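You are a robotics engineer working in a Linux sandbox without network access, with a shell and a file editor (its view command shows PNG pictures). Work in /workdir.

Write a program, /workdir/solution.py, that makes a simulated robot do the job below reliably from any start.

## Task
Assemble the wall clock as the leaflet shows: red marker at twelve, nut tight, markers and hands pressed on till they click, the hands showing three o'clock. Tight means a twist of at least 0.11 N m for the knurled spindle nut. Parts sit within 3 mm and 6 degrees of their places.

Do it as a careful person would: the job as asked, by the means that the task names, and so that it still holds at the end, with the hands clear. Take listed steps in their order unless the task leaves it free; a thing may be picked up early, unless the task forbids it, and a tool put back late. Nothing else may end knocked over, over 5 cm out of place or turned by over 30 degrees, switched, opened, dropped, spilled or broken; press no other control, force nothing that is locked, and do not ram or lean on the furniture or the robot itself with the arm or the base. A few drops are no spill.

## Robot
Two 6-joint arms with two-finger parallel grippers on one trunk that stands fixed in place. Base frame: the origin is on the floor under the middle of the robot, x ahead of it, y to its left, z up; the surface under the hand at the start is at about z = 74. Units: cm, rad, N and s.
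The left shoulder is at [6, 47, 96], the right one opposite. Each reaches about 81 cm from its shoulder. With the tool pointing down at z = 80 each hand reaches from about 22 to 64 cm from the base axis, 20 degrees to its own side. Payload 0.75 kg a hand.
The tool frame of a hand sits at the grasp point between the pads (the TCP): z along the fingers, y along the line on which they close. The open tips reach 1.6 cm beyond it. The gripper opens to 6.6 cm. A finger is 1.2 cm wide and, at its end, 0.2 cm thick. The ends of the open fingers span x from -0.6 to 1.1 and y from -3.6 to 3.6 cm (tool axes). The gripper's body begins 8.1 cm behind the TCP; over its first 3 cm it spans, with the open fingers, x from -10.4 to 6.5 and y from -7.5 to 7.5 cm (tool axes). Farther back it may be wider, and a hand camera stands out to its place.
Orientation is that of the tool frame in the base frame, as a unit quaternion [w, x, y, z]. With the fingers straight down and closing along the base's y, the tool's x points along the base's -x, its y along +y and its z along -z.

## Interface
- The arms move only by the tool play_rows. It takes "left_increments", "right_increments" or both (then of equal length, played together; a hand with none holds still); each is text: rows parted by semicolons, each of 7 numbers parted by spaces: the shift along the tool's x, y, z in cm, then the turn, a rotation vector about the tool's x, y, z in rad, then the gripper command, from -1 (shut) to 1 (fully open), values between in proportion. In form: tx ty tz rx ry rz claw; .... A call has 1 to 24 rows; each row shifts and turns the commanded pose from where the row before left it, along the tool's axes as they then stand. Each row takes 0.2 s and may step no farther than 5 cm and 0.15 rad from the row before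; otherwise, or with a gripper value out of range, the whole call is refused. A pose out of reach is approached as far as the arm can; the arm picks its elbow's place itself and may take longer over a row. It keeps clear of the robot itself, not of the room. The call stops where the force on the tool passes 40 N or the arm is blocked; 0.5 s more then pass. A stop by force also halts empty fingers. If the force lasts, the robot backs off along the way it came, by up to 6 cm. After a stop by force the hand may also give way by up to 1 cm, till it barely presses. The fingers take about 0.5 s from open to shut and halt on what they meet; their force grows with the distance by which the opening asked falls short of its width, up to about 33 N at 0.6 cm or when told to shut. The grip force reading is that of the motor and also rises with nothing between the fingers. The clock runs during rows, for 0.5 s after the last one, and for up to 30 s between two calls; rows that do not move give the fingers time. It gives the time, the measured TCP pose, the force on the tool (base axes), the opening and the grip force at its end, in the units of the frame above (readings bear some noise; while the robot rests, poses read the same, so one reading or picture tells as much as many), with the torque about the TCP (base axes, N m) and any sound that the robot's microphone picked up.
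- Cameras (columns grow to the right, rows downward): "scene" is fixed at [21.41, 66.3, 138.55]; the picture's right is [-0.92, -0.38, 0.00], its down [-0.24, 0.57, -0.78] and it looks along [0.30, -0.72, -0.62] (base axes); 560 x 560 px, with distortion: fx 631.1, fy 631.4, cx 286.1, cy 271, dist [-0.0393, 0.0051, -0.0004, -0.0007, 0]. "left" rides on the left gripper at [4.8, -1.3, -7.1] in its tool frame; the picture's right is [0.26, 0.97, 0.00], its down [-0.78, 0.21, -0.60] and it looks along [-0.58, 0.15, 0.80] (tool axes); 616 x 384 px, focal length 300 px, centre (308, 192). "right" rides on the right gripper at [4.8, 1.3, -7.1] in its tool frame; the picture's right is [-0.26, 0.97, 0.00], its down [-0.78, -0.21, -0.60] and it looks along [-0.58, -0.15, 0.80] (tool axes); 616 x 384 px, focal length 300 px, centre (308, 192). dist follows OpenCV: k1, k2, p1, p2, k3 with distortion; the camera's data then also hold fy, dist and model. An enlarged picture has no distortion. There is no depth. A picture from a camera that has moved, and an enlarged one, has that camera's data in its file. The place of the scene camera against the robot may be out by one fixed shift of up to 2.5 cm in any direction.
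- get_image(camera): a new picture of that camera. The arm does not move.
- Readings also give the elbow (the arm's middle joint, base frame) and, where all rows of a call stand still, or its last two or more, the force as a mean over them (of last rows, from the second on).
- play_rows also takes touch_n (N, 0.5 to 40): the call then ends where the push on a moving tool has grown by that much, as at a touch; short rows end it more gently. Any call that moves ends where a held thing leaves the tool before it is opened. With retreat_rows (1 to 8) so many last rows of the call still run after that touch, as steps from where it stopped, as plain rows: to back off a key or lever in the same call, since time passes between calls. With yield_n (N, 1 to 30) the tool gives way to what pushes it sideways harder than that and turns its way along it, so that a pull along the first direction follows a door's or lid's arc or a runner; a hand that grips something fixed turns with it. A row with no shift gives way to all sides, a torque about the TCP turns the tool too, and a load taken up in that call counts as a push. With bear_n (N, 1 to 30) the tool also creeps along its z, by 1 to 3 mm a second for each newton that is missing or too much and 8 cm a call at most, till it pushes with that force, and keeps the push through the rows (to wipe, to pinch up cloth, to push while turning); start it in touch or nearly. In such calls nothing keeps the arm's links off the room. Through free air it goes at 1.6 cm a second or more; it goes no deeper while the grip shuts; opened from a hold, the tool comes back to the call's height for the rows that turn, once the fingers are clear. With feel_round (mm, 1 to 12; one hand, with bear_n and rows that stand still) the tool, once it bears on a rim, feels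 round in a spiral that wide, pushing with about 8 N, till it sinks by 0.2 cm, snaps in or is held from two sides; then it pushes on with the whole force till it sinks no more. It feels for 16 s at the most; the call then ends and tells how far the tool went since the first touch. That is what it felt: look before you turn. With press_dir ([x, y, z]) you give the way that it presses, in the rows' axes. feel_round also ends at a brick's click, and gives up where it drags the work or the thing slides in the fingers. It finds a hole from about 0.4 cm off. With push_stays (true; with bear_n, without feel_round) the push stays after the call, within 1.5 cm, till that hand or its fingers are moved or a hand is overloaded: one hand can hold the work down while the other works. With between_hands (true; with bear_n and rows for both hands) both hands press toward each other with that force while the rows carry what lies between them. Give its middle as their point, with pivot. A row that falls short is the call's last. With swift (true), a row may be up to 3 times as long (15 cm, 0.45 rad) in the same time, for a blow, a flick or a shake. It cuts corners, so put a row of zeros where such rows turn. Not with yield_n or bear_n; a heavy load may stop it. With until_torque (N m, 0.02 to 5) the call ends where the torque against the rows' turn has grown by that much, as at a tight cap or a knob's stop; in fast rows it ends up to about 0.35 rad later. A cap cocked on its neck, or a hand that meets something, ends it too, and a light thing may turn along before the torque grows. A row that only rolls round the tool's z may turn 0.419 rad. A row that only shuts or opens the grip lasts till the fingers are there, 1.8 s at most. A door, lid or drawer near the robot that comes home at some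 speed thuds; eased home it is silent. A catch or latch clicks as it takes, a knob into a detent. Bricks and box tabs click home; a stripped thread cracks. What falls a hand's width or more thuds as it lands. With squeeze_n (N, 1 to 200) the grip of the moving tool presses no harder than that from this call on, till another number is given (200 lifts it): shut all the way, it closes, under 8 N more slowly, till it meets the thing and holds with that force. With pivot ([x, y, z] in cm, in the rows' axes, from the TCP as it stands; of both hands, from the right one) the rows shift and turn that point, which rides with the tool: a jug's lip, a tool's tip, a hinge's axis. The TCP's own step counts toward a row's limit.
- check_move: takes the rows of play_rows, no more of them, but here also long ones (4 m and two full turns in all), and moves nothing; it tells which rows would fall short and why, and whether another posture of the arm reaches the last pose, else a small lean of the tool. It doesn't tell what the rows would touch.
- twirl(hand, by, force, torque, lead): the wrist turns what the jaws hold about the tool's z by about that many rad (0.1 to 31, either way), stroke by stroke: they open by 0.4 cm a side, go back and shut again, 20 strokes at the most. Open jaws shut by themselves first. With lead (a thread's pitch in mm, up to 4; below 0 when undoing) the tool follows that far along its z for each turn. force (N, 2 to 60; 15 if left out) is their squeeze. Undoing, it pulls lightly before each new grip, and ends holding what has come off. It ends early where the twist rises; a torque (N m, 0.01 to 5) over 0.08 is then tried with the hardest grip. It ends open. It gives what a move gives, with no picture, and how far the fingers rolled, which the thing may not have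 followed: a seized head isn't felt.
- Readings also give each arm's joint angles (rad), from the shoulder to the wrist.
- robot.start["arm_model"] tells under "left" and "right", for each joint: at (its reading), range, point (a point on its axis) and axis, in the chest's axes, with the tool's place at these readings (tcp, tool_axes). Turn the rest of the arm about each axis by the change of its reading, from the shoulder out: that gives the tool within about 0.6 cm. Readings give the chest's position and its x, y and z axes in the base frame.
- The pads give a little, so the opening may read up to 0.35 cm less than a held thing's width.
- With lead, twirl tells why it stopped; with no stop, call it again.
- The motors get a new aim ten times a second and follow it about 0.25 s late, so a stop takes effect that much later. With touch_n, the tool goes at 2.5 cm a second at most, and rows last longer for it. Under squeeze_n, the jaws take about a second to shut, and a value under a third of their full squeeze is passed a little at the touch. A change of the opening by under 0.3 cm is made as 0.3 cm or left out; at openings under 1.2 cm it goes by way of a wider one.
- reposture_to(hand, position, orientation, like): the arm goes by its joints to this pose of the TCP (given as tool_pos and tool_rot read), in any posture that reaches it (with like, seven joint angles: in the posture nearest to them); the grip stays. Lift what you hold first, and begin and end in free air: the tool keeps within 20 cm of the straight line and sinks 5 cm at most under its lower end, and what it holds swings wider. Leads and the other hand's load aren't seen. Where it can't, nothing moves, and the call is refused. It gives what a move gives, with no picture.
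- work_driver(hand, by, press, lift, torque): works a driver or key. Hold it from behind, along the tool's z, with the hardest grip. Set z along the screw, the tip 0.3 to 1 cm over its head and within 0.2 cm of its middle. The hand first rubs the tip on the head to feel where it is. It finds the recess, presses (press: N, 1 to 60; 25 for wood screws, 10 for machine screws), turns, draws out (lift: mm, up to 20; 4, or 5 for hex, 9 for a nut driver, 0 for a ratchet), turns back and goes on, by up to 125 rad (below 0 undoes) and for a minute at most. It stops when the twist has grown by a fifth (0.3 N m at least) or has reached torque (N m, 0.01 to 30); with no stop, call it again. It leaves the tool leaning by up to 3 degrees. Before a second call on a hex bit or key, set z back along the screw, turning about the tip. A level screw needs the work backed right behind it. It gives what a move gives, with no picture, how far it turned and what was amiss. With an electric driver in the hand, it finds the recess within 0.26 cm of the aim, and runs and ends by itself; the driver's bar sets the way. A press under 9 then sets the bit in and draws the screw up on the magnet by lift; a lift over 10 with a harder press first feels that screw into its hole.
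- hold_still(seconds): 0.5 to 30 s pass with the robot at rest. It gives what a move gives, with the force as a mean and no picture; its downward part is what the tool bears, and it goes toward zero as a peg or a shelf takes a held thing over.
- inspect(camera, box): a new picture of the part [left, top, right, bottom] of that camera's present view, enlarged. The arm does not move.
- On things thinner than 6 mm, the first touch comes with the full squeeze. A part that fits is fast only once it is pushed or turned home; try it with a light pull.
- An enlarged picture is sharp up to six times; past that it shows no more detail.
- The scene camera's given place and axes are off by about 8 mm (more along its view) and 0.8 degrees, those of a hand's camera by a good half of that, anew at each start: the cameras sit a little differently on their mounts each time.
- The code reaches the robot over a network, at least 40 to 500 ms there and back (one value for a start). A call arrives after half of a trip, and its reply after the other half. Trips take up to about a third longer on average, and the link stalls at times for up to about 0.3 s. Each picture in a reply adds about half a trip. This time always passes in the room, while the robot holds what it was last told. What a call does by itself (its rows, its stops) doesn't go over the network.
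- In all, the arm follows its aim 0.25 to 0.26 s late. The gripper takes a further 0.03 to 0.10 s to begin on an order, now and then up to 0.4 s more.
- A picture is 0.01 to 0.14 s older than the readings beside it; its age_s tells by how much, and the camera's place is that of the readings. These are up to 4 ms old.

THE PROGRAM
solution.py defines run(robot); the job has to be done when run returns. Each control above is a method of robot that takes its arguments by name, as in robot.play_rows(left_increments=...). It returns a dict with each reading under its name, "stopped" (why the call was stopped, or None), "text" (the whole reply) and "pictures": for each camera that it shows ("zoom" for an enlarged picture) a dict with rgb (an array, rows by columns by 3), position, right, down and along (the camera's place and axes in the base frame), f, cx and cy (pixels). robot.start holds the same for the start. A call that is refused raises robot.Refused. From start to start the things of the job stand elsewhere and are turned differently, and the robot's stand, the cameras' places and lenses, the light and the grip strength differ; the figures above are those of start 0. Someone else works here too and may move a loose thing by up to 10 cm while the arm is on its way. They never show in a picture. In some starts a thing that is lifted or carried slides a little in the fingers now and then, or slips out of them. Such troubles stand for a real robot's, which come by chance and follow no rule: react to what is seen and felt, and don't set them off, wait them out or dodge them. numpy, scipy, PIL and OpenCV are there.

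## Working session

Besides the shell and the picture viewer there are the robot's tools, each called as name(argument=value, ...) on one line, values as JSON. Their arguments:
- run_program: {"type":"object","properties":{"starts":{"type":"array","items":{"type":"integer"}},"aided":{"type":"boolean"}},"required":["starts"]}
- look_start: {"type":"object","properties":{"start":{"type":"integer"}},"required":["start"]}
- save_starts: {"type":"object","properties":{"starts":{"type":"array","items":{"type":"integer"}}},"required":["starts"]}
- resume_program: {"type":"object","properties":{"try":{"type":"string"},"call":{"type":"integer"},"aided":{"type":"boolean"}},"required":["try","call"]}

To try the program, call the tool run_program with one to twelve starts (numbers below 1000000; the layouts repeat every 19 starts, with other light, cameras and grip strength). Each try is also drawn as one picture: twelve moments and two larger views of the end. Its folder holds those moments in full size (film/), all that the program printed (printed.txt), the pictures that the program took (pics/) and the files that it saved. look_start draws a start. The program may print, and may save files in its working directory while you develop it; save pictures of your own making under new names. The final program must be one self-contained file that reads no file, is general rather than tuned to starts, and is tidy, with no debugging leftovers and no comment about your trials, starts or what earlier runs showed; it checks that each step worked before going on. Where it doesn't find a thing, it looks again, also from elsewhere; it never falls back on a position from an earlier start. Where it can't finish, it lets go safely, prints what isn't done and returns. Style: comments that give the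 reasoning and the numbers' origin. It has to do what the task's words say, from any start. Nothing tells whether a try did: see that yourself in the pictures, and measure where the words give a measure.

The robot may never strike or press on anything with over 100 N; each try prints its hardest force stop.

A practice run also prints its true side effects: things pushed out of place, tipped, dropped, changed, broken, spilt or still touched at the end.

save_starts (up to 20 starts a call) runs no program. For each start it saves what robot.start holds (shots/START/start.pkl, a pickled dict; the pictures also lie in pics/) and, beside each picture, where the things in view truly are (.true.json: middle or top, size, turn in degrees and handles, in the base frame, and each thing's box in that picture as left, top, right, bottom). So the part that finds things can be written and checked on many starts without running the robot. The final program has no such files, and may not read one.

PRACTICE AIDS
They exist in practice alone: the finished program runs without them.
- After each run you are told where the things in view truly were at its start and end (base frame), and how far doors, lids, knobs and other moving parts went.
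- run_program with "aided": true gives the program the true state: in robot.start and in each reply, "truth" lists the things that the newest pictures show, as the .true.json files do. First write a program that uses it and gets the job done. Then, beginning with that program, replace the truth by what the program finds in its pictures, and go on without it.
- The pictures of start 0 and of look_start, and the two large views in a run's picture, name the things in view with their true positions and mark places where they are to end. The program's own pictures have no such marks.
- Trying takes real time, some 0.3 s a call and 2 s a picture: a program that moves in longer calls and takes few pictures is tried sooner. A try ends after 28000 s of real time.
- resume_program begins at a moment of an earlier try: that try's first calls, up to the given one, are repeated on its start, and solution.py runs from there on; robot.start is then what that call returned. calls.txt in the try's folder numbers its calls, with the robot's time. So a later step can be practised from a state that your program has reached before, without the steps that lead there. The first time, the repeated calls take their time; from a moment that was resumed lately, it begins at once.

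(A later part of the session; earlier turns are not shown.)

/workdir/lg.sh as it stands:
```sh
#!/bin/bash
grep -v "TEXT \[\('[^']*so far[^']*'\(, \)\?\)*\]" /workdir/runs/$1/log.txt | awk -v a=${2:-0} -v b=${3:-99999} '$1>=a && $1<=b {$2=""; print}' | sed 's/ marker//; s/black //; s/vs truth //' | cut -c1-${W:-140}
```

```bash
cd /workdir/dev/src; cat 60_cell.py 65_survey.py
```

```text
# --------------------------------------------------------------------------
# Getting about, and getting to know the arms
# --------------------------------------------------------------------------

TABLE = 74.0
# The work board with its two racks, in the board's frame: z up from its top,
# x away from the robot. Some parts wait on posts.
BOARD, BOARD_HALF = 0.9, (17.1, 40.25)
RACK, RACK_HALF, RACK_PLACES = 1.5, (4.8, 7.5), ((-4.8, 24.0), (-4.8, -23.45))
POST = 1.0
# The robot stands on a platform, 8 cm high and ending at x = 14.5. By
# check_move it lets the gripper come no nearer to that than 4 cm.
PLATFORM = slab(pose([-35.5, 0, TABLE + 8 + 4]), 50 + 4, 100)
# A wall runs along the table's right end, 59 to 70 cm from the robot's middle.
WALL = slab(pose([0, -57, 0]) @ turn(0, -90), 500, 500)


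class Cell:
    """The arms and all that is known of the things round them."""

    def __init__(self, robot):
        self.robot = robot
        self.arms = [Arm(robot, "left"), Arm(robot, "right")]
        self.level = TABLE + BOARD
        self.dial = self.board = None
        self.lost_at = None       # where a part was last known to be, till it has been searched for
        self.posts, self.random = [], np.random.default_rng(0)
        # In the order of the leaflet's steps.
        self.parts = ([Part("square", colour) for colour in SQUARE_HOURS] + [Part("round", "black") for _ in range(8)]
                      + [Part("rosette", "orange"), Part("nut", "brass"),
                         Part("hour hand", "black"), Part("minute hand", "teal")])

    def supports(self):
        """All that a part may rest on."""
        return ([slab(pose(UP * (self.level - BOARD)), 500, 500), slab(self.board, *BOARD_HALF),
                 slab(self.dial.pose, 0, 0, DIAL_RADIUS)]
                + [slab(self.board @ pose([*place, RACK]), *RACK_HALF) for place in RACK_PLACES])

    def obstacles(self, without=None):
        if self.board is None:
            return [WALL, slab(pose(UP * (self.level + 9)), 500, 500)]
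        leaflet = slab(self.board @ pose([BOARD_HALF[0] + 2, 0, 0]) @ turn(1, -72), 30, 60)
        return (self.supports() + [PLATFORM, WALL, leaflet, slab(self.dial.pose @ pose(UP * SPINDLE), 0, 0, 0.3)]
                + [bounds(apply(self.board, post)) for post in self.posts]
                + [s for part in self.parts if part is not without and part.pose is not None for s in part.slabs()])

    def recognise(self, part, view, point, slack=RESTING):
        """The score and pose of a part that may rest in any way where the view shows `point`."""
        levels = {"table": self.level - BOARD, "board": self.level, "post": self.level + POST,
                  "rack": self.level + RACK, "dial": self.dial.pose[2, 3]}
        view.screens = self.supports()[2:]
        poses = part.resting(view, view.project(point), levels, self.supports())
        return part.recognise(view, poses, self.supports(), slack)

    def see(self, part, view):
        """Take a part's pose afresh from a close view; False if that doesn't show it there."""
        view.screens = self.supports()[2:]
        score, T = part.recognise(view, [part.pose @ turn(2, yaw) for yaw in (0, -8, 8)], self.supports())
        # It may have rolled or fallen, or be on another level than it seemed from afar.
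        for slack, margin in ((RESTING, 0.05), (LEANING, 0.15)):
            if score + margin < 1:
                other, there = self.recognise(part, view, part.middle(), slack)
                if other > max(score + margin, SURE):
                    score, T = other, there
        if score > LIKELY:
            part.pose = T
        return score > LIKELY

    def travel(self, arm, grip, load=np.zeros((0, 3))):
        """Take the hand to a pose in free air, in an arc as high as need be."""
        for other in self.arms:
            if other is not arm and not other.parked:
                self.park(other)
        self.arc(arm, arm.joints(grip), load)

    def arc(self, arm, goal, load=np.zeros((0, 3))):
        hull, slabs = np.vstack([BODY, finger_skin(arm.width), load]), self.obstacles()

        def room(q):
            return clearance(apply(arm.grip(q), hull), slabs)

        def lifted(q, lift):
            return q - np.clip(q[1] - JOINT_LOW[1] + 0.08, 0, lift) * SHOULDER

        for _ in range(2):
            arm.anchor()
            start, arm.parked = arm.command(), False
            # The arm cuts corners and sags, so on the way it needs more room than at rest.
            needed = 3.0 if np.abs(goal - start).max() > 0.3 else min(2.0, room(start), room(goal)) - 0.3
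            for lift in np.arange(0, 0.6, 0.05):
                if min(map(room, np.linspace(lifted(start, lift), lifted(goal, lift), 14))) > needed:
                    break
            # Always arrive from above: the shoulder then hangs only about 0.008 rad low.
            stops = [start, lifted(start, lift), lifted(goal, lift + 1.2 * STICKING), goal - 0.008 * SHOULDER]
            arm.swing(stops if lift else stops[1:])
            if not arm.astray():
                break
        arm.sag = np.clip(-arm.lag()[1], 0.005, 0.014)

    def park(self, arm):
        self.arc(arm, arm.joints(pose([36, arm.sign * 40, self.level + 24]) @ pointing(0)))
        arm.parked = True

    def viewpoints(self, arm, point, distances, tilts, above=10.0, room=2.0):
        """Poses in reach and in the clear from which the camera faces `point`, the nearest first."""
        hull, slabs = np.vstack([BODY, finger_skin(FULL_WIDTH)]), self.obstacles()
        grips = np.array([arm.facing(point, distance, yaw, tilt, above)
                          for distance in distances for tilt in tilts for yaw in range(0, 360, 20)])
        return sorted((grip for grip in grips[arm.spare(grips) > 0] if clearance(apply(grip, hull), slabs) > room),
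                      key=lambda grip: norm(arm.joints(grip) - arm.posture()))

    def move_board(self, T):
        for part in self.parts:
            if part.pose is not None and part.place is None:
                part.pose = T @ inv(self.board) @ part.pose
        self.board = T

    def follow_dial(self, view, least=20):
        """Take the dial's pose from this view, if it shows it; what is fitted goes along."""
        T = self.dial.locate(view, least)
        if T is None:
            return False
        for part in self.parts:
            if part.place is not None:
                part.pose = T @ part.place
        self.dial.pose = T
        return True

    def refind_dial(self, arm, load=np.zeros((0, 3))):
        """Look for the dial from higher up, and then 10 cm to each side."""
        for x, y in ((0, 0), (0, 10), (0, -10), (-10, 0), (10, 0)):
            for grip in self.viewpoints(arm, self.dial.pose[:3, 3] + [x, y, 0], [27], [-25, -5], 14)[:1]:
                self.travel(arm, grip, load)
                if self.follow_dial(arm.look()):
                    return
        raise Trouble("the dial is not to be seen")

    def find_dial(self):
        """Search the table for the ring of sockets, and map the dial from right above."""
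        face = self.level + DIAL_HEIGHT
        for arm in self.arms[::-1]:
            for x, y in ((44, 0), (44, -14), (44, 14), (32, 0), (56, 0), (44, -28), (44, 28)):
                middle = np.array([x, y, face])
                for attempt in range(4):
                    grips = self.viewpoints(arm, middle, [36], [-25], 12)
                    if not grips:
                        break
                    self.travel(arm, grips[min(attempt // 2 * 2, len(grips) - 1)])
                    view = arm.look(apply(pose(middle), drum((DIAL_RADIUS + 2, 0))) if attempt else None)
                    T, count = find_sockets(view, face)
                    if T is None:
                        break
                    middle = T[:3, 3]
                    if attempt and count >= 10:
                        with suppress(Trouble):
                            self.dial = Dial(view, T)
                            return
        raise Trouble("the dial was not found")

    def dial_sightings(self, arm, count):
        """The dial as seen from postures that differ as much as they can."""
        grips = self.viewpoints(arm, self.dial.pose[:3, 3], [20, 27, 34], [-45, -25, -5, 12, 28])
        postures = np.array([arm.joints(grip) for grip in grips])
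        # The big joints have the smaller sweeps, so they count for more.
        scaled = postures * [4, 3, 2, 1.5, 1.5, 0.7]
        chosen = [0]
        while len(chosen) <= count:
            chosen.append(norm(scaled[:, None] - scaled[chosen], axis=2).min(1).argmax())
        left, sightings = [grips[k] for k in chosen[1:]], []
        while left:
            left.sort(key=lambda grip: np.abs(arm.joints(grip) - arm.posture()).max())
            with suppress(Trouble):
                self.travel(arm, left.pop(0))
                view = arm.look(apply(self.dial.pose, drum((DIAL_RADIUS + 2, 0))))
                T = self.dial.locate(view)
                if T is not None:
                    sightings.append((view.posture, inv(view.camera) @ T))
        return sightings

    def calibrate(self):
        """Find the errors of both arms' readings, those that make the dial stand still; False if none do."""
        sightings = [self.dial_sightings(arm, 12) for arm in self.arms]
        if min(map(len, sightings)) < 8:
            return False
        spread = np.r_[[0.03] * 6, [0.5] * 3, [0.5] * 3, [0.03] * 3]

        def misses(x):
            dial = inv(self.dial.pose @ twist(x[30:]))
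            # A sighting is good to about 0.4 mm and 0.1 degree.
            return np.concatenate(
                [untwist(dial @ arm.camera(q, e) @ seen) / np.repeat([0.04, rad(0.1)], 3)
                 for arm, e, own in zip(self.arms, x[:30].reshape(2, 15), sightings) for q, seen in own]
                + [x[:30] / np.tile(spread, 2)])

        fit = least_squares(misses, np.zeros(36), x_scale="jac")
        fit = least_squares(misses, fit.x, x_scale="jac", loss="soft_l1", f_scale=2)
        # More than two stray sightings mean that the dial was moved meanwhile.
        if (norm(fit.fun[:-30].reshape(-1, 6), axis=1) > 10).sum() > 2:
            return False
        self.dial.pose = self.dial.pose @ twist(fit.x[30:])
        for arm, errors in zip(self.arms, fit.x[:30].reshape(2, 15)):
            arm.errors = errors
        self.level = self.dial.pose[2, 3] - DIAL_HEIGHT
        return True

    def prepare(self):
        """Get to know the fingers, the dial and the arms."""
        for arm in self.arms:
            # The black fingers show best over a bare part of the table.
            for x, y in ((28, 38), (26, 28), (32, 44), (28, 18)):
                self.travel(arm, arm.facing([x, arm.sign * y, TABLE], 24, 0, -20))
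                if arm.find_fingers():
                    break
            else:
                raise Trouble(f"the {arm.side} fingers were not made out")
        for _ in range(3):
            self.find_dial()
            if self.calibrate():
                return
        raise Trouble("the arms could not be calibrated")
# --------------------------------------------------------------------------
# Finding the board and the parts
# --------------------------------------------------------------------------

class Survey:
    """One search for the parts whose place is not known; each round looks from new places."""

    # All of the table between the robot's platform and the leaflet.
    WHOLE = box(np.arange(24, 71, 3), np.arange(-54, 52, 3), [TABLE + BOARD])

    def __init__(self, cell):
        self.cell, self.eyes = cell, []

    def missing(self):
        return [part for part in self.cell.parts if part.pose is None]

    def search(self, near=None):
        """Look round the point `near`, if given, and then everywhere, till all are found."""
        for count, where in enumerate(("near", "near") * (near is not None) + ("table", "board", "table")):
            if not self.missing():
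                break
            area = self.WHOLE
            if where == "near":
                # A thing may have been moved by 10 cm.
                area = area[norm((area - near)[:, :2], axis=1) < 13]
            elif where == "board" and self.cell.board is not None:
                area = area[gaps(area, [slab(self.cell.board, *BOARD_HALF)])[0][0] < 0]
            views, close_ups = self.photograph(area)
            if self.find_board(views):
                self.name(close_ups, RESTING, SURE)
                if count:
                    # With more freedom, other things too fit fairly well.
                    self.name(close_ups, LEANING, 0.88)

    def tour(self, area):
        """Arms and poses that between them show all of the area from above."""
        options = []
        for arm in self.cell.arms:
            frame = View(self.cell.robot.start["pictures"][arm.side], arm.eye)
            frame.hidden = frame.cover(fingers(0, 6.7), np.eye(4), 25)
            frame.hidden[:15], frame.hidden[-15:], frame.hidden[:, :15], frame.hidden[:, -15:] = 1, 1, 1, 1
            aims = box([30, 44, 58], arm.sign * np.arange(-3, 46, 12), [self.cell.level])
            # Scattered, so that a second search doesn't just repeat the first.
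            for aim in aims + self.cell.random.uniform(-2, 2, aims.shape) * [1, 1, 0]:
                for grip in self.cell.viewpoints(arm, aim, [32], [-28], 14):
                    eye = (grip @ arm.eye)[:3, 3]
                    if all(norm(eye - other) > 7 for other in self.eyes):
                        # Seen more aslant than 37 degrees, a marker may hide behind a rack.
                        steep = norm((area - eye)[:, :2], axis=1) < 0.75 * (eye[2] - self.cell.level)
                        options.append((arm, grip, steep & frame.shows(frame.project(apply(inv(grip), area)))))
        unseen, tour = np.ones(len(area), bool), []
        while options:
            arm, grip, shown = max(options, key=lambda option: (option[2] & unseen).sum())
            if (shown & unseen).sum() < 0.012 * len(area):
                break
            unseen &= ~shown
            tour.append((arm, grip))
            self.eyes.append((grip @ arm.eye)[:3, 3])
        return sorted(tour, key=lambda stop: (stop[0].sign, stop[0].joints(stop[1])[5]))

    def photograph(self, area):
        """Views of the area, and close-ups of all in it that may be a missing part."""
        cell, views, close_ups = self.cell, [], []
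        first_time = cell.board is None
        for arm, grip in self.tour(area):
            arm.open_to(0)
            try:
                cell.travel(arm, grip)
            except Trouble:
                continue
            view = arm.look()
            views.append(view)
            # From this far, a sliver of the dial would give a poor pose.
            cell.follow_dial(view, 80)
            # Known things need no second look, nor does the dial while it is bare.
            known = np.array([cell.dial.pose[:3, 3]] + [part.middle() for part in cell.parts if part.pose is not None])
            known = view.on_plane(view.project(known), pose(UP * (cell.level + 1.2)))[:, :2]
            taken = []
            for colour, width in {part.colour: part.width for part in self.missing()[::-1]}.items():
                for point in spots(view, colour, width, cell.level + 1.2):
                    on_dial = norm(view.on_plane(view.project(point), cell.dial.pose)) < DIAL_RADIUS
                    seen = sum(c == colour and norm(p - point) < 1.2 for _, c, p in close_ups)
                    if (norm((area - point)[:, :2], axis=1).min() > 3 or seen > 1 or on_dial and first_time
                            or norm(known - point[:2], axis=1).min() < 0.9):
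                        continue
                    if not any(norm(p - point) < 1.2 for _, p in taken):
                        taken.append((arm.look(point + drum((3.4, 0))), point))
                    close_ups.append((min(taken, key=lambda t: norm(t[1] - point))[0], colour, point))
        return views, close_ups

    def find_board(self, views):
        """Place the board by its two wooden racks; if it has moved, so has all on it."""
        cell = self.cell
        racks = [box([-RACK_HALF[0], RACK_HALF[0]], [-RACK_HALF[1], RACK_HALF[1]], [0, RACK]) + [*place, 0]
                 for place in RACK_PLACES]
        sights, slack = [(view, racks) for view in views], [2, 2, 0.02, 0.01, 0.01, 5]
        guesses = [] if cell.board is None else [cell.board]
        plane = pose([45, 0, cell.level + RACK])
        like, valid = np.array([view.flat(plane, 50, 4, view.likeness("wood").clip(0, 1)) for view in views]).swapaxes(0, 1)
        wood = cv2.blur((like * valid).sum(0) / np.maximum(valid.sum(0), 1), (50, 50))
        wood[:, :100] = wood[:, 300:] = 0
        middles = []
        for _ in racks:
            v, u = np.unravel_index(wood.argmax(), wood.shape)
            middles.append(apply(plane, [u / 4 - 50, 50 - v / 4, -RACK]))
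            cv2.circle(wood, (int(u), int(v)), 80, 0, -1)
        right, left = sorted(middles, key=lambda middle: middle[1])
        guesses.append(pose(left) @ turn(2, heading(left - right) - 90) @ pose([*-np.array(RACK_PLACES[0]), 0]))
        for guess in guesses:
            T = fit_outline(sights, "wood", guess, slack, (20, 10, 6, 3, 2))
            if outline_score(sights, "wood", T) > 0.75:
                if cell.board is None or norm(apply(T, racks) - apply(cell.board, racks), axis=2).max() > 0.7:
                    cell.move_board(T)
                break
        return cell.board is not None

    def name(self, close_ups, slack, least):
        """Give each missing part the best-fitting sighting that no other part has."""
        fits = [(*self.cell.recognise(part, view, point, slack), part.name) for view, colour, point in close_ups
                for part in {part.kind: part for part in self.missing() if part.colour == colour}.values()]
        for score, T, name in sorted(fits, key=lambda fit: -fit[0]):
            others = [part.middle() for part in self.cell.parts if part.pose is not None]
            for part in [part for part in self.missing() if part.name == name][:1]:
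                if score > least and all(norm(part.middle(T) - other) > 1.3 for other in others):
                    part.pose = T
```

```bash
cd /workdir/dev/src; cat 70_plan.py 80_carry.py
```

```text
# --------------------------------------------------------------------------
# Choosing arm, hold and way
# --------------------------------------------------------------------------

HOVER = 4.0                   # the hand comes in from this high above its work
GAP = 0.42                    # between each open finger and the part
# The room that the hand (cm) and the joints (rad) must have. A plan under way is
# not given up for the millimetre or two by which things come out differently.
STRICT, TAKING, LENIENT = (0.08, 0.0), (0.0, -0.02), (-0.25, -0.04)


class Planner:
    """Weighs the ways to move one part. A cost of 1 is about as bad as one more regrasp."""

    def __init__(self, cell, part, room=STRICT):
        self.cell, self.part, (self.least, self.spare) = cell, part, room
        self.slabs = np.array(cell.obstacles(without=part))

    def crowding(self, grip, width):
        """The cost of how close the hand comes to things at this pose."""
        distance = gaps(grip[:3, 3], self.slabs)[0][:, 0]
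        beside, over = gaps(apply(grip, finger_skin(width)), self.slabs[distance < 10])
        # The tips are meant to come close to what lies under them.
        room = signed_distance(beside, over + 0.4 * (over.min(1, keepdims=True) > 0.03)).min()
        if room > self.least:
            room = min(room, clearance(apply(grip, BODY), self.slabs[distance < 22]) - 0.3)
        return 3 * max(0.5 - room, 0) if room > self.least else np.inf

    def best(self, arm, hold, poses, limit=np.inf):
        """Of these poses of the part and their like, the cheapest to hold it at, if under `limit`."""
        poses = (np.reshape(poses, (-1, 1, 4, 4)) @ self.part.spins()).reshape(-1, 4, 4)
        grips = poses @ hold
        # The fingers point down to within 60 degrees and close nearly level.
        upright = (grips[:, 2, 2] < -0.5) & (np.abs(grips[:, 2, 1]) < 0.24)
        poses, grips, found = poses[upright], grips[upright], (np.inf, None)
        if len(poses):
            costs = arm.strain(grips, HOVER, self.spare) + 2 * np.abs(grips[:, 2, 1])
            for k in np.argsort(costs):
                if costs[k] >= limit:
                    break
                cost = costs[k] + self.crowding(grips[k], self.part.grip_width(hold) + 2 * GAP)
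                if cost < limit:
                    limit, found = cost, (cost, poses[k])
        return found

    def ways(self, poses, holds):
        """(cost, arm, hold) for each way to have it in hand at one of these poses."""
        ways = [(self.best(arm, hold, poses)[0] + extra, arm, hold)
                for arm in self.cell.arms for hold, extra in holds]
        return sorted((way for way in ways if way[0] < np.inf), key=lambda way: way[0])

    def cheapest(self, ways, poses, limit=np.inf):
        """Of `ways`, the one that also serves best at one of these poses."""
        found = (np.inf, None, None)
        for cost, arm, hold in ways:
            if cost < limit:
                cost += self.best(arm, hold, poses, limit - cost)[0]
                if cost < limit:
                    limit, found = cost, (cost, arm, hold)
        return found

    def free_places(self):
        """Poses, at random, in which the part would rest on one level and well clear of all else."""
        part, supports, random = self.part, self.cell.supports(), self.cell.random
        for x, y, yaw in random.uniform([27, -36, 0], [62, 36, 360], (2500, 3)):
            floor = np.array([x, y, 0])
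            floor[2] = ground(floor, supports[:2])
            T = part.lying(floor, yaw)
            beside, over = gaps(part.points(T)[::3], self.slabs)
            inside, outside = beside.max(1) < -1, beside.min(1) > 1
            if (inside & (over.min(1) > -0.01) | outside & (beside.min(1) > 2 * (over.min(1) < 0))).all():
                yield T, 0.0
                if part.kind in MARKERS:
                    yield part.standing(floor, yaw), 0.4

    def stopover(self, picks, puts, limit=np.inf):
        """The best place to set it down on its way: cost, arm, hold and that place."""
        found = (np.inf, None, None, None)
        for count, (T, extra) in enumerate(self.free_places()):
            if count > 400 and limit < np.inf:
                break
            extra += 0.005 * norm((T - self.part.pose)[:3, 3])
            cost, arm, hold = self.cheapest(picks, [T], limit - extra - puts[0][0])
            cost += extra
            if cost < limit:
                cost += self.cheapest(puts, [T], limit - cost)[0]
            if cost < limit:
                limit, found = cost, (cost, arm, hold, T)
        return found

    def haven(self, arm, hold):
        """A good place nearby to set down what the arm holds, or None."""
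        found = (np.inf, None)
        for T, extra in islice(self.free_places(), 400):
            extra += 0.02 * norm((T - arm.grip())[:3, 3])
            cost, T = self.best(arm, hold, [T], found[0] - extra)
            if T is not None:
                found = (cost + extra, T)
        return found[1]

    def picks(self):
        """The ways to take it from where it is."""
        ways = self.ways([self.part.pose], self.part.holds())
        if self.part.kind in MARKERS and (not ways or ways[0][0] > 1):
            ways += self.ways([self.part.pose], self.part.holds(cramped=True))
        return sorted(ways, key=lambda way: way[0])[:12]

    def aside(self, picks):
        """A move to any place where it is easy to get at."""
        easy = [(0, arm, hold) for arm in self.cell.arms for hold, _ in self.part.holds()
                if 40 < angle_between(hold[:3, 2], -UP) < 60 and hold[0, 2] > 0]
        return self.stopover(picks, easy) if picks else (np.inf, None, None, None)

    def plan(self, goals):
        """Cost, arm, hold, and a place to stop over at (None if it can go straight to a goal)."""
        # The camera must see under a marker that is to be fitted.
        holds = [(hold, extra) for hold, extra in self.part.holds() if self.part.kind not in MARKERS or hold[0, 2] > 0]
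        picks, puts = self.picks(), self.ways(goals, holds)
        if not picks or not puts:
            return np.inf, None, None, None
        direct = self.cheapest(puts, [self.part.pose])
        if direct[0] > 1 + picks[0][0] + puts[0][0]:
            cost, *move = self.stopover(picks, puts, direct[0] - 1)
            if cost < np.inf:
                return cost + 1, *move
        if direct[0] == np.inf:
            cost, *move = self.aside(picks)
            return cost + 2, *move
        return *direct, None
# --------------------------------------------------------------------------
# Handling one part
# --------------------------------------------------------------------------

# Markers and hands click at 15 to 25 N; at 40 N the robot stops by itself.
FIRM, GENTLE = (14, 18, 22, 25, 28, 31, 33, 33), (8, 10, 12, 12)
STROKE = 1.2                  # rad to each side, when turning the nut
# N m: the 0.11 that is asked for, up to 0.09 of the wrist's own friction, and a margin.
TIGHT = 0.25


class Load:
    """A part and the arm that handles it. `hold` is the grip's pose in the part's frame."""

    def __init__(self, cell, arm, part, hold):
        self.cell, self.arm, self.part, self.hold = cell, arm, part, hold
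        self.width = part.grip_width(hold)
        self.planned, self.held = hold, False

    def in_grip(self, point):
        """A point of the part, in the grip frame."""
        return apply(inv(self.hold), point)

    def points(self):
        return self.in_grip(np.vstack(self.part.pieces))

    def pose(self):
        return self.arm.grip() @ inv(self.hold)

    def lose(self, why):
        """Give up knowing where the part is; it may yet have dropped into its place."""
        cell, part, self.held = self.cell, self.part, False
        if part.place is None:
            part.pose, cell.lost_at = None, self.arm.grip()[:3, 3]
        else:
            part.pose = cell.dial.pose @ part.place
        raise Trouble(why)

    def check(self):
        if self.arm.width < self.width - 0.5:
            self.lose("it slipped out of the fingers")

    def descend(self, grip, point, within=0.17):
        """Bring the open fingers down to a pose; False if they met something."""
        for height in (2.6, 1.2, 1.4):
            self.arm.slide(raised(grip, height))
            if not self.arm.lower(grip, point, within=within):
                return False
            # The shoulder may have jumped too far.
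            if self.arm.height_over(grip, point) > -0.2:
                break
        return True

    def take(self):
        """Pick it up; False if, seen from close by, it can't be taken with this hold."""
        cell, arm, part = self.cell, self.arm, self.part
        planned = Planner(cell, part, LENIENT).best(arm, self.hold, [part.pose])[1]
        arm.open_to(self.width + 2 * GAP)
        cell.travel(arm, raised(planned @ self.hold, HOVER))
        if not cell.see(part, arm.look(part.middle() + drum((max(3.0, part.width), 0)))):
            self.lose("it is no longer where it was")
        # Of the poses that look the same, keep to the one that was planned for.
        T = max(part.pose @ part.spins(), key=lambda T: np.trace(T[:3, :3].T @ planned[:3, :3]))
        grip = T @ self.hold
        planner = Planner(cell, part, TAKING)
        if (norm(untwist(inv(planned) @ T)[3:]) > rad(25) or arm.spare(grip) < planner.spare
                or planner.crowding(grip, self.width + 2 * GAP) == np.inf):
            return False
        if not self.descend(grip, self.in_grip(part.middle(np.eye(4)))):
            self.lose("the fingers met something on their way down")
        arm.open_to(0)
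        # The pads give by up to 0.35 cm.
        if not -0.4 < arm.width - self.width < 0.15:
            self.lose(f"the fingers shut to {arm.width} cm")
        # It now sits where it lay, but midway between the fingers.
        self.hold, self.held = inv(T) @ arm.grip(), True
        across = self.in_grip(np.vstack(part.pieces if part.kind in MARKERS else part.pieces[:1]))[:, 1]
        self.hold = self.hold @ pose([0, (across.min() + across.max()) / 2, 0])
        if part.kind not in MARKERS and abs(T[2, 3] - cell.level - POST) < 0.4:
            cell.posts += [apply(inv(cell.board) @ T, piece) * [1, 1, 0] + UP * (POST + 0.5) for piece in part.pieces]
        part.pose = None
        arm.lift(3)
        self.check()
        return True

    def carry(self, T, height):
        """Bring it to `height` over the pose T."""
        self.cell.travel(self.arm, raised(T @ self.hold, height), self.points())
        self.check()

    def measure(self):
        """See how it sits: it turns about the closing line and slides under quite small loads."""
        arm, part = self.arm, self.part
        view = arm.look(apply(arm.grip(), self.in_grip(part.middle(np.eye(4)))
                              + box(*[np.array([-1, 1]) * max(1.4, 0.6 * part.width)] * 3)))
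        view.camera = arm.eye
        view.hidden = view.cover(fingers(arm.width), np.eye(4), 3)
        if part.colour != "black":
            # Faces seen at a glancing angle are paler, but belong to the part all the same.
            view.maps[part.colour] = np.minimum(view.likeness(part.colour), 0.4)
        # Work in a frame on the gripped spot with z along the line of sight:
        # that way one picture tells little, and the grasp itself tells more.
        spot = np.array([0, 0, -0.3])
        frame = pose(spot) @ turn(1, heading((spot - arm.eye[:3, 3])[[2, 0]]))
        view.camera, inside = inv(frame) @ arm.eye, inv(self.hold @ frame)
        sights = [(view, [apply(inside, piece) for piece in part.pieces])]
        yaw, best = 5 if part.kind in HANDS else 1, (0, None)
        far = [turn(1, angle) for angle in (-80, -60, -40, 40, 60, 80)]
        if part.kind in HANDS:
            # A finger on the blade turns it about its hub.
            far += [inside @ turn(2, angle) @ inv(inside) for angle in range(-60, 61, 15)]
        near = [turn(1, angle) for angle in (-20, 0, 20)]
        for starts, depth, spin in (([np.eye(4)], 0.02, 2), (near, 0.1, 10), (far, 0.1, 10)):
            if best[0] < 0.8:
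                fits = [fit_outline(sights, part.colour, T, [0.2, 0.05, depth, yaw, spin, yaw],
                                    (30, 20, 10, 6, 4, 3, 2)) for T in starts]
                best = max([best] + [(outline_score(sights, part.colour, T), T) for T in fits], key=lambda fit: fit[0])
        score, T = best
        if score < LIKELY:
            return False
        # Once the outline fits, its size tells the distance. Against where
        # pegs come to rest in their sockets, that comes out 0.05 cm long.
        T = fit_outline(sights, part.colour, T, [0.2, 0.01, 0.5, yaw, 3, yaw], (6, 4, 3, 2, 2))
        self.hold = inv(frame @ raised(T, -0.05) @ inside)
        return True

    def release(self):
        self.arm.open_to(self.width + 2 * GAP, squeeze_n=200)
        self.held = False
        self.arm.lift(HOVER - 1)

    def set_down(self, T):
        """Lay it at the pose T, or one that looks the same."""
        T, hold = Planner(self.cell, self.part, LENIENT).best(self.arm, self.hold, [T])[1], self.hold
        if T is None:
            raise Trouble("it can't be set down there as it is held")
        self.carry(T, HOVER)
        self.measure()
        if norm(untwist(inv(hold) @ self.hold)[3:]) > rad(15):
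            raise Trouble("it has turned in the fingers")
        self.lay(T)

    def lay(self, T):
        arm, part = self.arm, self.part
        arm.slide(raised(T @ self.hold, 2))
        arm.lower(T @ self.hold, self.in_grip(part.middle(np.eye(4))), 0.03, 0.3)
        part.pose = shifted(T, (part.middle(self.pose()) - part.middle(T)) * [1, 1, 0])
        self.release()

    def abandon(self):
        """After a mishap: get clear, and set the part down if it is still in the fingers."""
        arm, planner = self.arm, Planner(self.cell, self.part, LENIENT)
        if not self.held:
            return self.release()
        arm.lift(3)
        self.check()
        self.part.place = None
        self.measure()
        # If it has swung too far round for any place, the table will turn it back.
        for self.hold in (self.hold, self.planned):
            T = planner.haven(arm, self.hold)
            if T is not None:
                self.carry(T, HOVER)
                return self.lay(T)
        raise Trouble("there is no place to set it down")

    def enter(self, T, mouth):
        """Lower it to the pose T, which it begins to enter `mouth` cm higher; how high it stays."""
        arm = self.arm
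        grip, lead = T @ self.hold, self.in_grip(-UP * PEG * (self.part.kind in MARKERS))
        arm.slide(raised(grip, mouth + 1.6))
        arm.lower(grip, lead, mouth + 0.5, 0.06)
        stalls, rest = 0, PROUD * (self.part.kind in MARKERS + HANDS)
        for _ in range(20):
            height = arm.height_over(grip, lead)
            if height < rest + 0.15 or stalls == 4:
                break
            if stalls or arm.force[2] > TOUCH:
                # It has met an edge. A light push with no side force lets the chamfers lead it in.
                arm.push(12)
                stalls = 0 if arm.height_over(grip, lead) < height - 0.1 else stalls + 1
            else:
                arm.steer(grip, lead, max(height - 0.45, rest))
            self.check()
        return arm.height_over(grip, lead)

    def press(self, forces):
        """Push down with a rising force till it clicks, and then ease off."""
        arm = self.arm
        for force in forces:
            if arm.clicked or not arm.push(force):
                break
        self.ease()

    def ease(self):
        """Take the load off the joints, so that the hand doesn't lurch when it lets go."""
        arm = self.arm
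        arm.play([forward(arm.shoulder, arm.posture() - 0.005 * SHOULDER)])

    def poke(self, height, forces):
        """Press with the fingertips on a part that stands `height` over its place."""
        cell, arm, part = self.cell, self.arm, self.part
        T = Planner(cell, part, LENIENT).best(arm, self.hold, [part.pose])[1]
        # The tips pass on both sides of the spindle where it stands out.
        arm.open_to({"rosette": 2.0, "nut": 1.3, "hour hand": 0.75}.get(part.kind, 0))
        cell.travel(arm, raised(T @ self.hold, HOVER + height))
        arm.slide(raised(T @ self.hold, 2 + height))
        arm.clicked = False
        arm.lower(T @ self.hold, np.zeros(3), height, 0.1)
        self.press(forces)
        arm.lift(HOVER - 1)

    def screw_down(self, height):
        """Run the nut down from `height` over its seat, and tighten it; True once it takes the twist.

        The robot's own twirl needs an upright tool, which the arm can't
        always hold this far out. So the last joint makes the strokes here.
        """
        cell, arm = self.cell, self.arm
        grip, axis = self.part.pose @ self.hold, arm.roll_axis()
        arm.open_to(self.width + 2 * GAP)
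        cell.travel(arm, raised(grip, HOVER))
        if not self.descend(grip, axis, 0.08):
            raise Trouble("the fingers met something on their way down")
        # The thread's pitch is 1.25 mm. Friction alone may end a stroke, so
        # the nut's stop is felt for only in the last 2 mm.
        free = (height - 0.2) / 0.125 * 2 * np.pi
        start, turned, seated = arm.posture()[5], 0.0, False
        while not seated:
            if turned > free + 25:
                raise Trouble("it turns and turns")
            arm.set_claw(0)
            seated = not arm.roll(2 * STROKE, 0.4, squeeze_n=8, **({"until_torque": 0.07} if turned > free else {}))
            self.check()
            turned += arm.posture()[5] - start
            arm.set_claw(self.width + 2 * GAP)
            arm.roll(start - arm.command()[5], 0.4, squeeze_n=200)
            # Dragging on the rosette would feel like a tight nut.
            if arm.height_over(grip, axis) < -0.35:
                arm.slide(raised(grip, 0.7))
            arm.lower(grip, axis, within=0.08)
        # The pads slip at 0.2 to 0.5 N m, which spares the thread.
        arm.open_to(0)
        firm = 0
        for _ in range(int(2 * STROKE / 0.08)):
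            arm.roll(0.08, 0.1)
            firm += arm.twist > TIGHT
            if firm == 2:
                break
        self.release()
        return firm == 2
```

```bash
cd /workdir/dev/src; cat 85_job.py
```

```text
# --------------------------------------------------------------------------
# The job
# --------------------------------------------------------------------------

SPARE_TRIES = 10              # mishaps that one step may have
HOME = 0.15                   # half of what an unpressed part stands proud; pictures tell 0.06 cm


class Job:
    """The leaflet's steps, each tried again after a mishap."""

    def __init__(self, robot):
        self.cell, self.load = Cell(robot), None
        self.unheard = 0          # parts taken to be caught, though no snap stands for them
        self.mishaps = (Trouble, robot.Refused)

    def assemble(self):
        self.cell.prepare()
        Survey(self.cell).search()
        if self.cell.board is None:
            raise Trouble("the board was not found")
        self.work()

    def work(self):
        """Go on with the first step that is not done, till none is left."""
        goes = Counter()
        while not all(part.done for part in self.cell.parts):
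            kind = next(part.kind for part in self.cell.parts if not part.done)
            parts = [part for part in self.cell.parts if part.kind == kind]
            goes[kind] += 1
            if goes[kind] > len(parts) + SPARE_TRIES:
                raise Trouble("too many mishaps in one step")
            try:
                self.let_go()
                self.fit(self.choose([part for part in parts if not part.done]))
            except self.mishaps as trouble:
                print(f"Trying again ({kind}): {trouble}")

    def let_go(self):
        if self.load is not None:
            self.load.abandon()
            self.load = None

    def leave(self):
        """Put down whatever is held, and take both hands clear."""
        for _ in range(3):
            with suppress(*self.mishaps):
                self.let_go()
        for arm in self.cell.arms:
            with suppress(*self.mishaps):
                if not arm.parked:
                    self.cell.park(arm)

    def choose(self, parts):
        """The part to fit next, after a search for any that has been lost."""
        cell = self.cell
        if cell.lost_at is not None or all(part.pose is None or part.tries > 1 for part in parts):
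            Survey(cell).search(cell.lost_at)
            cell.lost_at = None
        found = [part for part in parts if part.pose is not None]
        if not found:
            raise Trouble(f"the {parts[0].name} was not found")

        def effort(part):
            if part.place is not None:
                return -1
            # Lying markers fit into fewer sockets, so they get the first choice.
            return Planner(cell, part).plan(self.goals(part))[0] + 2 * part.tries + 0.5 * abs(part.pose[2, 2])

        return min(found, key=effort) if len(found) > 1 else found[0]

    def goals(self, part):
        """The poses that the part may be fitted at."""
        cell = self.cell
        if part.kind not in MARKERS:
            return [cell.dial.pose @ SEATS[part.kind]]
        hours = [SQUARE_HOURS[part.colour]] if part.kind == "square" else [h for h in range(12) if h % 3]
        others = [other.middle() for other in cell.parts if other is not part and other.pose is not None]
        sockets = [cell.dial.pose @ socket(hour) for hour in hours]
        return [T for T in sockets if all(norm(T[:3, 3] - other) > 2.2 for other in others)]

    def fit(self, part):
        part.tries += 1
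        if part.place is None:
            # A dropped marker may have landed in a socket that is right for it.
            for T in self.goals(part):
                if norm(part.middle() - part.middle(T)) < 0.6 and angle_between(part.pose[:3, 2], T[:3, 2]) < 15:
                    part.place = inv(self.cell.dial.pose) @ T
        if part.place is None:
            self.fetch(part)
            self.put_on(part)
        if not part.done:
            self.finish(part)
        self.load = None
        self.press_again(part)

    def move(self, part, arm, hold, stopover=None):
        """Take a part, and set it down again if a stopover is given."""
        self.load = Load(self.cell, arm, part, hold)
        if self.load.take():
            if stopover is None:
                return
            self.load.set_down(stopover)
        self.load = None

    def fetch(self, part):
        """Get the part in hand so that it can be fitted, setting it down on the way if need be."""
        for _ in range(7):
            _, arm, hold, stopover = Planner(self.cell, part).plan(self.goals(part))
            if arm is None:
                self.make_room(part)
            else:
                self.move(part, arm, hold, stopover)
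            if self.load is not None:
                return
        raise Trouble("it could not be brought within reach")

    def make_room(self, part):
        """Move the nearest loose neighbour out of the way."""
        near = sorted((other for other in self.cell.parts
                       if other is not part and other.pose is not None and other.place is None),
                      key=lambda other: norm(other.middle() - part.middle()))
        for other in near:
            if norm(other.middle() - part.middle()) < 9:
                planner = Planner(self.cell, other)
                _, arm, hold, stopover = planner.aside(planner.picks())
                if arm is not None:
                    return self.move(other, arm, hold, stopover)
        # Perhaps it was misjudged; have it searched for afresh.
        self.cell.lost_at, part.pose = part.middle(), None
        raise Trouble("there is no room to take it")

    def hover(self, part, height):
        """Hold the part over a place where it belongs; its pose in that place."""
        cell, load, refound = self.cell, self.load, False
        for _ in range(4):
            T = Planner(cell, part, LENIENT).best(load.arm, load.hold, self.goals(part))[1]
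            if T is None:
                raise Trouble("it can't be fitted as it is held")
            place, grip = inv(cell.dial.pose) @ T, T @ load.hold
            load.carry(T, height)
            # Aslant over a socket at the rim, the camera may look past the dial.
            if not cell.follow_dial(load.arm.look()) and not refound:
                cell.refind_dial(load.arm, load.points())
                refound = True
            elif load.measure():
                change = untwist(inv(grip) @ cell.dial.pose @ place @ load.hold)
                if norm(change[:3]) < 0.7 and norm(change[3:]) < rad(5):
                    return cell.dial.pose @ place
        raise Trouble("it is not seen to sit still in the fingers")

    def put_on(self, part):
        """Put the held part in its socket or on the spindle, and press it if it is to click."""
        cell, load, arm = self.cell, self.load, self.load.arm
        clicks, above = part.kind in MARKERS + HANDS, NUT_TRAVEL * (part.kind == "nut")
        mouth = PEG if part.kind in MARKERS else SPINDLE - SEATS[part.kind][2, 3] - above
        # What the camera tells least well is how far off the part is.
        for doubt in (0, 0.2, -0.2, 0):
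            T = self.hover(part, above + mouth + 3.5)
            sight = (T - arm.camera())[:3, 3] * [1, 1, 0]
            part.place, arm.clicked = inv(cell.dial.pose) @ T, False
            height = load.enter(shifted(T, above * UP + doubt * sight / norm(sight)), mouth)
            # Rosette and nut slide on by themselves once they are well on the spindle.
            if height < (PROUD + 0.3 if clicks else mouth - 0.6) and self.points_right(part, T):
                break
            arm.lift(2)
            load.check()
            part.place = None
        else:
            raise Trouble("it would not go in")
        load.press(FIRM if clicks else ())
        part.pose = T
        load.release()
        part.clicked = clicks and arm.clicked
        part.done = part.clicked and part.kind in MARKERS

    def points_right(self, part, T):
        """A hand clicks on at any angle, so see that it has not turned in the fingers on its way down."""
        load = self.load
        if part.kind not in HANDS or load.arm.clicked or not load.measure():
            return True
        return abs(heading((inv(T) @ load.pose())[:2, 0])) < 3

    def gauge(self, part):
        """How high over its place the part stands, and by how many degrees it is turned."""
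        cell = self.cell
        arms = sorted(cell.arms, key=lambda arm: arm.parked)
        spots = [(arm, grip) for arm in arms for grip in cell.viewpoints(arm, part.middle(), [17], [5, 20], 18)[:9:4]]
        for arm, grip in spots[:4]:
            arm.open_to(FULL_WIDTH)
            cell.travel(arm, grip)
            if not cell.follow_dial(arm.look()):
                continue
            view = arm.look(np.vstack([part.points() + UP * z for z in (-1, 3)]))
            score, T = max((part.fit(view, raised(part.pose, z), [0.03, 0.03, 0.3, 0.5, 0.5, 10])
                            for z in np.arange(0, 0.5 if part.kind in MARKERS else SPINDLE - part.place[2, 3], 0.35)),
                           key=lambda fit: fit[0])
            if score > LIKELY:
                off = inv(part.pose) @ T
                return off[2, 3], heading(off[:2, 0])
        if part.clicked and part.kind in HANDS:
            return 0.0, 0.0
        cell.lost_at, part.pose, part.place = part.middle(), None, None
        part.clicked = part.done = False
        raise Trouble("it is not in its place")

    def finish(self, part):
        """See how a part sits in its place, and bring it home."""
        self.load = None
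        height, turned = self.gauge(part)
        if part.kind == "nut" and height < NUT_TRAVEL + 0.25:
            self.load = self.nut_hold(part)
            tight = self.load.screw_down(height)
            self.load = None
            part.done = tight and self.gauge(part)[0] < HOME
        elif part.kind == "rosette" and height < HOME or part.clicked:
            part.done = True
        else:
            clicked = self.poke(part, height)
            part.clicked = part.kind in MARKERS + HANDS and (clicked or self.gauge(part)[0] < HOME)

    def poke(self, part, height):
        """Press with the fingertips on a part that stands `height` over its place; True if it clicks."""
        # Only the lowest edge of the slanting tips touches, so that goes over the middle.
        holds = [(pose(UP * part.height) @ pointing(yaw, tilt) @ pose([-0.45, 0, 0]), 0.01 * tilt)
                 for tilt in (10, 25, 40) for yaw in (range(0, 360, 30) if part.kind in HANDS else [0])]
        ways = Planner(self.cell, part, LENIENT).ways([part.pose], holds)
        if not ways:
            raise Trouble("there is no room to press it")
        _, arm, hold = ways[0]
        self.load = Load(self.cell, arm, part, hold)
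        self.load.poke(height, FIRM if part.kind in MARKERS + HANDS else GENTLE)
        self.load = None
        return arm.clicked

    def press_again(self, part):
        """If fewer catches hold, by the sounds, than parts have clicked, press those round this part again.

        A part that has popped out of its catch looks just as it did before.
        """
        fitted = [other for other in self.cell.parts if other.clicked and other.place is not None]

        def unheard():
            return len(fitted) - sum(arm.catches for arm in self.cell.arms)

        if part.pose is not None:
            for other in sorted(fitted, key=lambda other: norm(other.middle() - part.middle()))[:4]:
                # The minute hand covers the hour hand.
                if unheard() > self.unheard and (other is part or other.kind in MARKERS):
                    self.poke(other, self.gauge(other)[0])
            self.unheard = unheard()

    def nut_hold(self, nut):
        """The nearer arm, with its last joint's axis through the nut and as upright as its reach allows."""
        arm = min(self.cell.arms, key=lambda arm: norm(nut.middle() - arm.shoulder))
        outward = heading(apply(inv(nut.pose), arm.shoulder)) + 180
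        for tilt in range(0, 11, 2):
            # At this height the pads have the nut all along its travel, and clear the rosette.
            hold = pose(UP * 0.85) @ pointing(outward, tilt) @ turn(2, -deg(STROKE)) @ pose(-arm.roll_axis())
            if arm.joints(nut.pose @ hold)[2] > 0.88:
                break
        return Load(self.cell, arm, nut, hold)


def run(robot):
    job = Job(robot)
    try:
        job.assemble()
    except job.mishaps as trouble:
        print(f"Giving up: {trouble}")
    job.leave()
    left = [part.name for part in job.cell.parts if not part.done]
    print("Not done: " + ", ".join(left) if left else "The clock is assembled and shows three o'clock.")
```

```bash
cd /workdir; for s in 14 15; do ls runs/043_start$s; tail -5 runs/043_start$s/printed.txt; tail -5 runs/043_start$s/log.txt; tail -3 runs/043_start$s/calls.txt; done; cat /tmp/q.py; ls runs/043_start9/*.pkl
```

```text
calls.txt
film
film.png
log.txt
pics
printed.txt
solution.py
trace.txt
  13   12.6 fingers left True 0.90
  24   23.2 fingers right True 0.90
  79  114.3 calibrate True 24 median 1.1 [1.64 1.81 1.94] dial [40.72 -8.18 77.37] tilt 0.2
  79  114.3 search None all
169 207.7 s play_rows
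170 213.2 s play_rows
171 213.9 s play_rows
calls.txt
film
film.png
log.txt
pics
printed.txt
solution.py
trace.txt
  24   23.9 fingers right True 0.80
  81  119.5 calibrate True 24 median 1.2 [1.83 2.04 2.18] dial [46.96 -2.98 77.48] tilt 0.3
  81  119.5 search None all
 138  163.1    dial True 1 -1 -2 [ 0.4 -0.8 -0.1]
 145  174.5    dial True -2 1 2 [0.2 0.2 0.1]
181 213.0 s get_image
182 213.6 s inspect
183 213.7 s inspect
import sys; sys.path.insert(0,'/workdir/dev')
from show import *
j=pickle.load(open(sys.argv[1],'rb')); c=j.cell
print('board',c.board[:3,3].round(1),heading(c.board[:2,0]).round(1),'dial',c.dial.pose[:3,3].round(1),heading(c.dial.pose[:2,0]).round(1))
for p in c.parts:
    if not p.done and p.kind in MARKERS and p.pose is not None:
        pl=Planner(c,p); goals=j.goals(p); t=time.time()
        print(p.name,p.middle().round(1),'axis',p.pose[:3,2].round(2),'in board',apply(inv(c.board),p.middle()).round(2),'picks',[round(w[0],2) for w in pl.picks()][:5],'goals',[g[:3,3].round(0) for g in goals])
        holds = [(hold, extra) for hold, extra in p.holds() if hold[0, 2] > 0]
        print('  puts',[round(w[0],2) for w in pl.ways(goals,holds)][:5],'plan',pl.plan(goals)[0],'%.1fs'%(time.time()-t))
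runs/043_start9/job_250.pkl
runs/043_start9/job_273.pkl
runs/043_start9/job_317.pkl
runs/043_start9/job_380.pkl
runs/043_start9/job_424.pkl
runs/043_start9/job_454.pkl
runs/043_start9/job_487.pkl
runs/043_start9/job_517.pkl
runs/043_start9/job_544.pkl
runs/043_start9/job_590.pkl
runs/043_start9/job_636.pkl
runs/043_start9/job_662.pkl
runs/043_start9/job_714.pkl
runs/043_start9/job_747.pkl
runs/043_start9/job_760.pkl
runs/043_start9/job_773.pkl
runs/043_start9/job_785.pkl
runs/043_start9/job_797.pkl
runs/043_start9/job_810.pkl
runs/043_start9/job_823.pkl
runs/043_start9/job_836.pkl
runs/043_start9/job_854.pkl
runs/043_start9/job_867.pkl
runs/043_start9/pics.pkl
```

```bash
cd /workdir; ./lg.sh 043_start9 0 120 | head -30; ./lg.sh 043_start9 700 2000 | head -60
```

```text
13  fingers left True 0.81
24  fingers right True 0.83
81  calibrate True 24 median 1.4 [2.77 2.82 2.84] dial [42.98 -6.32 77.03] tilt 1.5
81  search None all
708  enter [-0.4 -0. 2.8] F -4 5 4 pushes 0 calls 13 q2 1.44 q4 0.85 tilt 48 hour 10
711  HEARD ['heard: snap']
712  press True [22] sank 8.2
714  FIT orange rosette try 1
714  move brass nut left from [67. 15.4 75.9] tilt 0 hold 45 stopover [61.8 23.5 74.4] tilt 0
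717  see True moved 1 0 -1 0.96 [-3 1 -6] tilt 6/0
721  down True [ 0.5 -0.8 0.5] F -9 4 3 calls 4 q2 0.92
725  inhand True [-0.1 0.6 -0.8] [ 0.6 0.5 -0.6] 0.92 w 2.27
732  !! Trying again (rosette): there is no room to take it
732  search [66.97 6.9 75.81] ['orange rosette']
747  searched None 3 views
747  orange rosette [67. 6.9 75.8] [-3 1 -5] tilt 0/0
747  FIT orange rosette try 2
747  !! Trying again (rosette): there is no room to take it
747  search [67.01 6.86 75.81] ['orange rosette']
760  searched None 3 views
760  orange rosette [67. 6.8 75.8] [-3 0 -5] tilt 0/0
760  FIT orange rosette try 3
760  !! Trying again (rosette): there is no room to take it
760  search [66.96 6.85 75.81] ['orange rosette']
773  searched None 3 views
773  orange rosette [67. 6.8 75.8] [-3 0 -5] tilt 0/0
773  FIT orange rosette try 4
773  !! Trying again (rosette): there is no room to take it
773  search [66.97 6.84 75.81] ['orange rosette']
785  searched None 3 views
785  orange rosette [67. 6.8 75.8] [-3 0 -5] tilt 0/0
785  FIT orange rosette try 5
785  !! Trying again (rosette): there is no room to take it
785  search [67.01 6.84 75.81] ['orange rosette']
797  searched None 3 views
797  orange rosette [66.9 6.9 75.8] [-4 1 -5] tilt 0/0
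797  FIT orange rosette try 6
797  !! Trying again (rosette): there is no room to take it
797  search [66.95 6.87 75.82] ['orange rosette']
810  searched None 3 views
810  orange rosette [66.9 6.8 75.8] [-4 0 -5] tilt 0/0
810  FIT orange rosette try 7
810  !! Trying again (rosette): there is no room to take it
810  search [66.94 6.83 75.81] ['orange rosette']
823  searched None 3 views
823  orange rosette [67. 6.9 75.8] [-3 1 -5] tilt 0/0
823  FIT orange rosette try 8
823  !! Trying again (rosette): there is no room to take it
823  search [66.98 6.88 75.81] ['orange rosette']
836  searched None 3 views
836  orange rosette [67. 6.9 75.8] [-3 1 -5] tilt 0/0
836  FIT orange rosette try 9
836  !! Trying again (rosette): there is no room to take it
836  search [67.01 6.86 75.81] ['orange rosette']
854  searched None 3 views
854  orange rosette [67. 6.9 75.8] [-3 1 -5] tilt 0/0
854  FIT orange rosette try 10
854  !! Trying again (rosette): there is no room to take it
854  search [66.96 6.89 75.81] ['orange rosette']
867  searched None 3 views
867  orange rosette [67. 6.9 75.8] [-3 1 -5] tilt 0/0
867  FIT orange rosette try 11
867  !! Trying again (rosette): there is no room to take it
867  !! Giving up: too many mishaps in one step
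```

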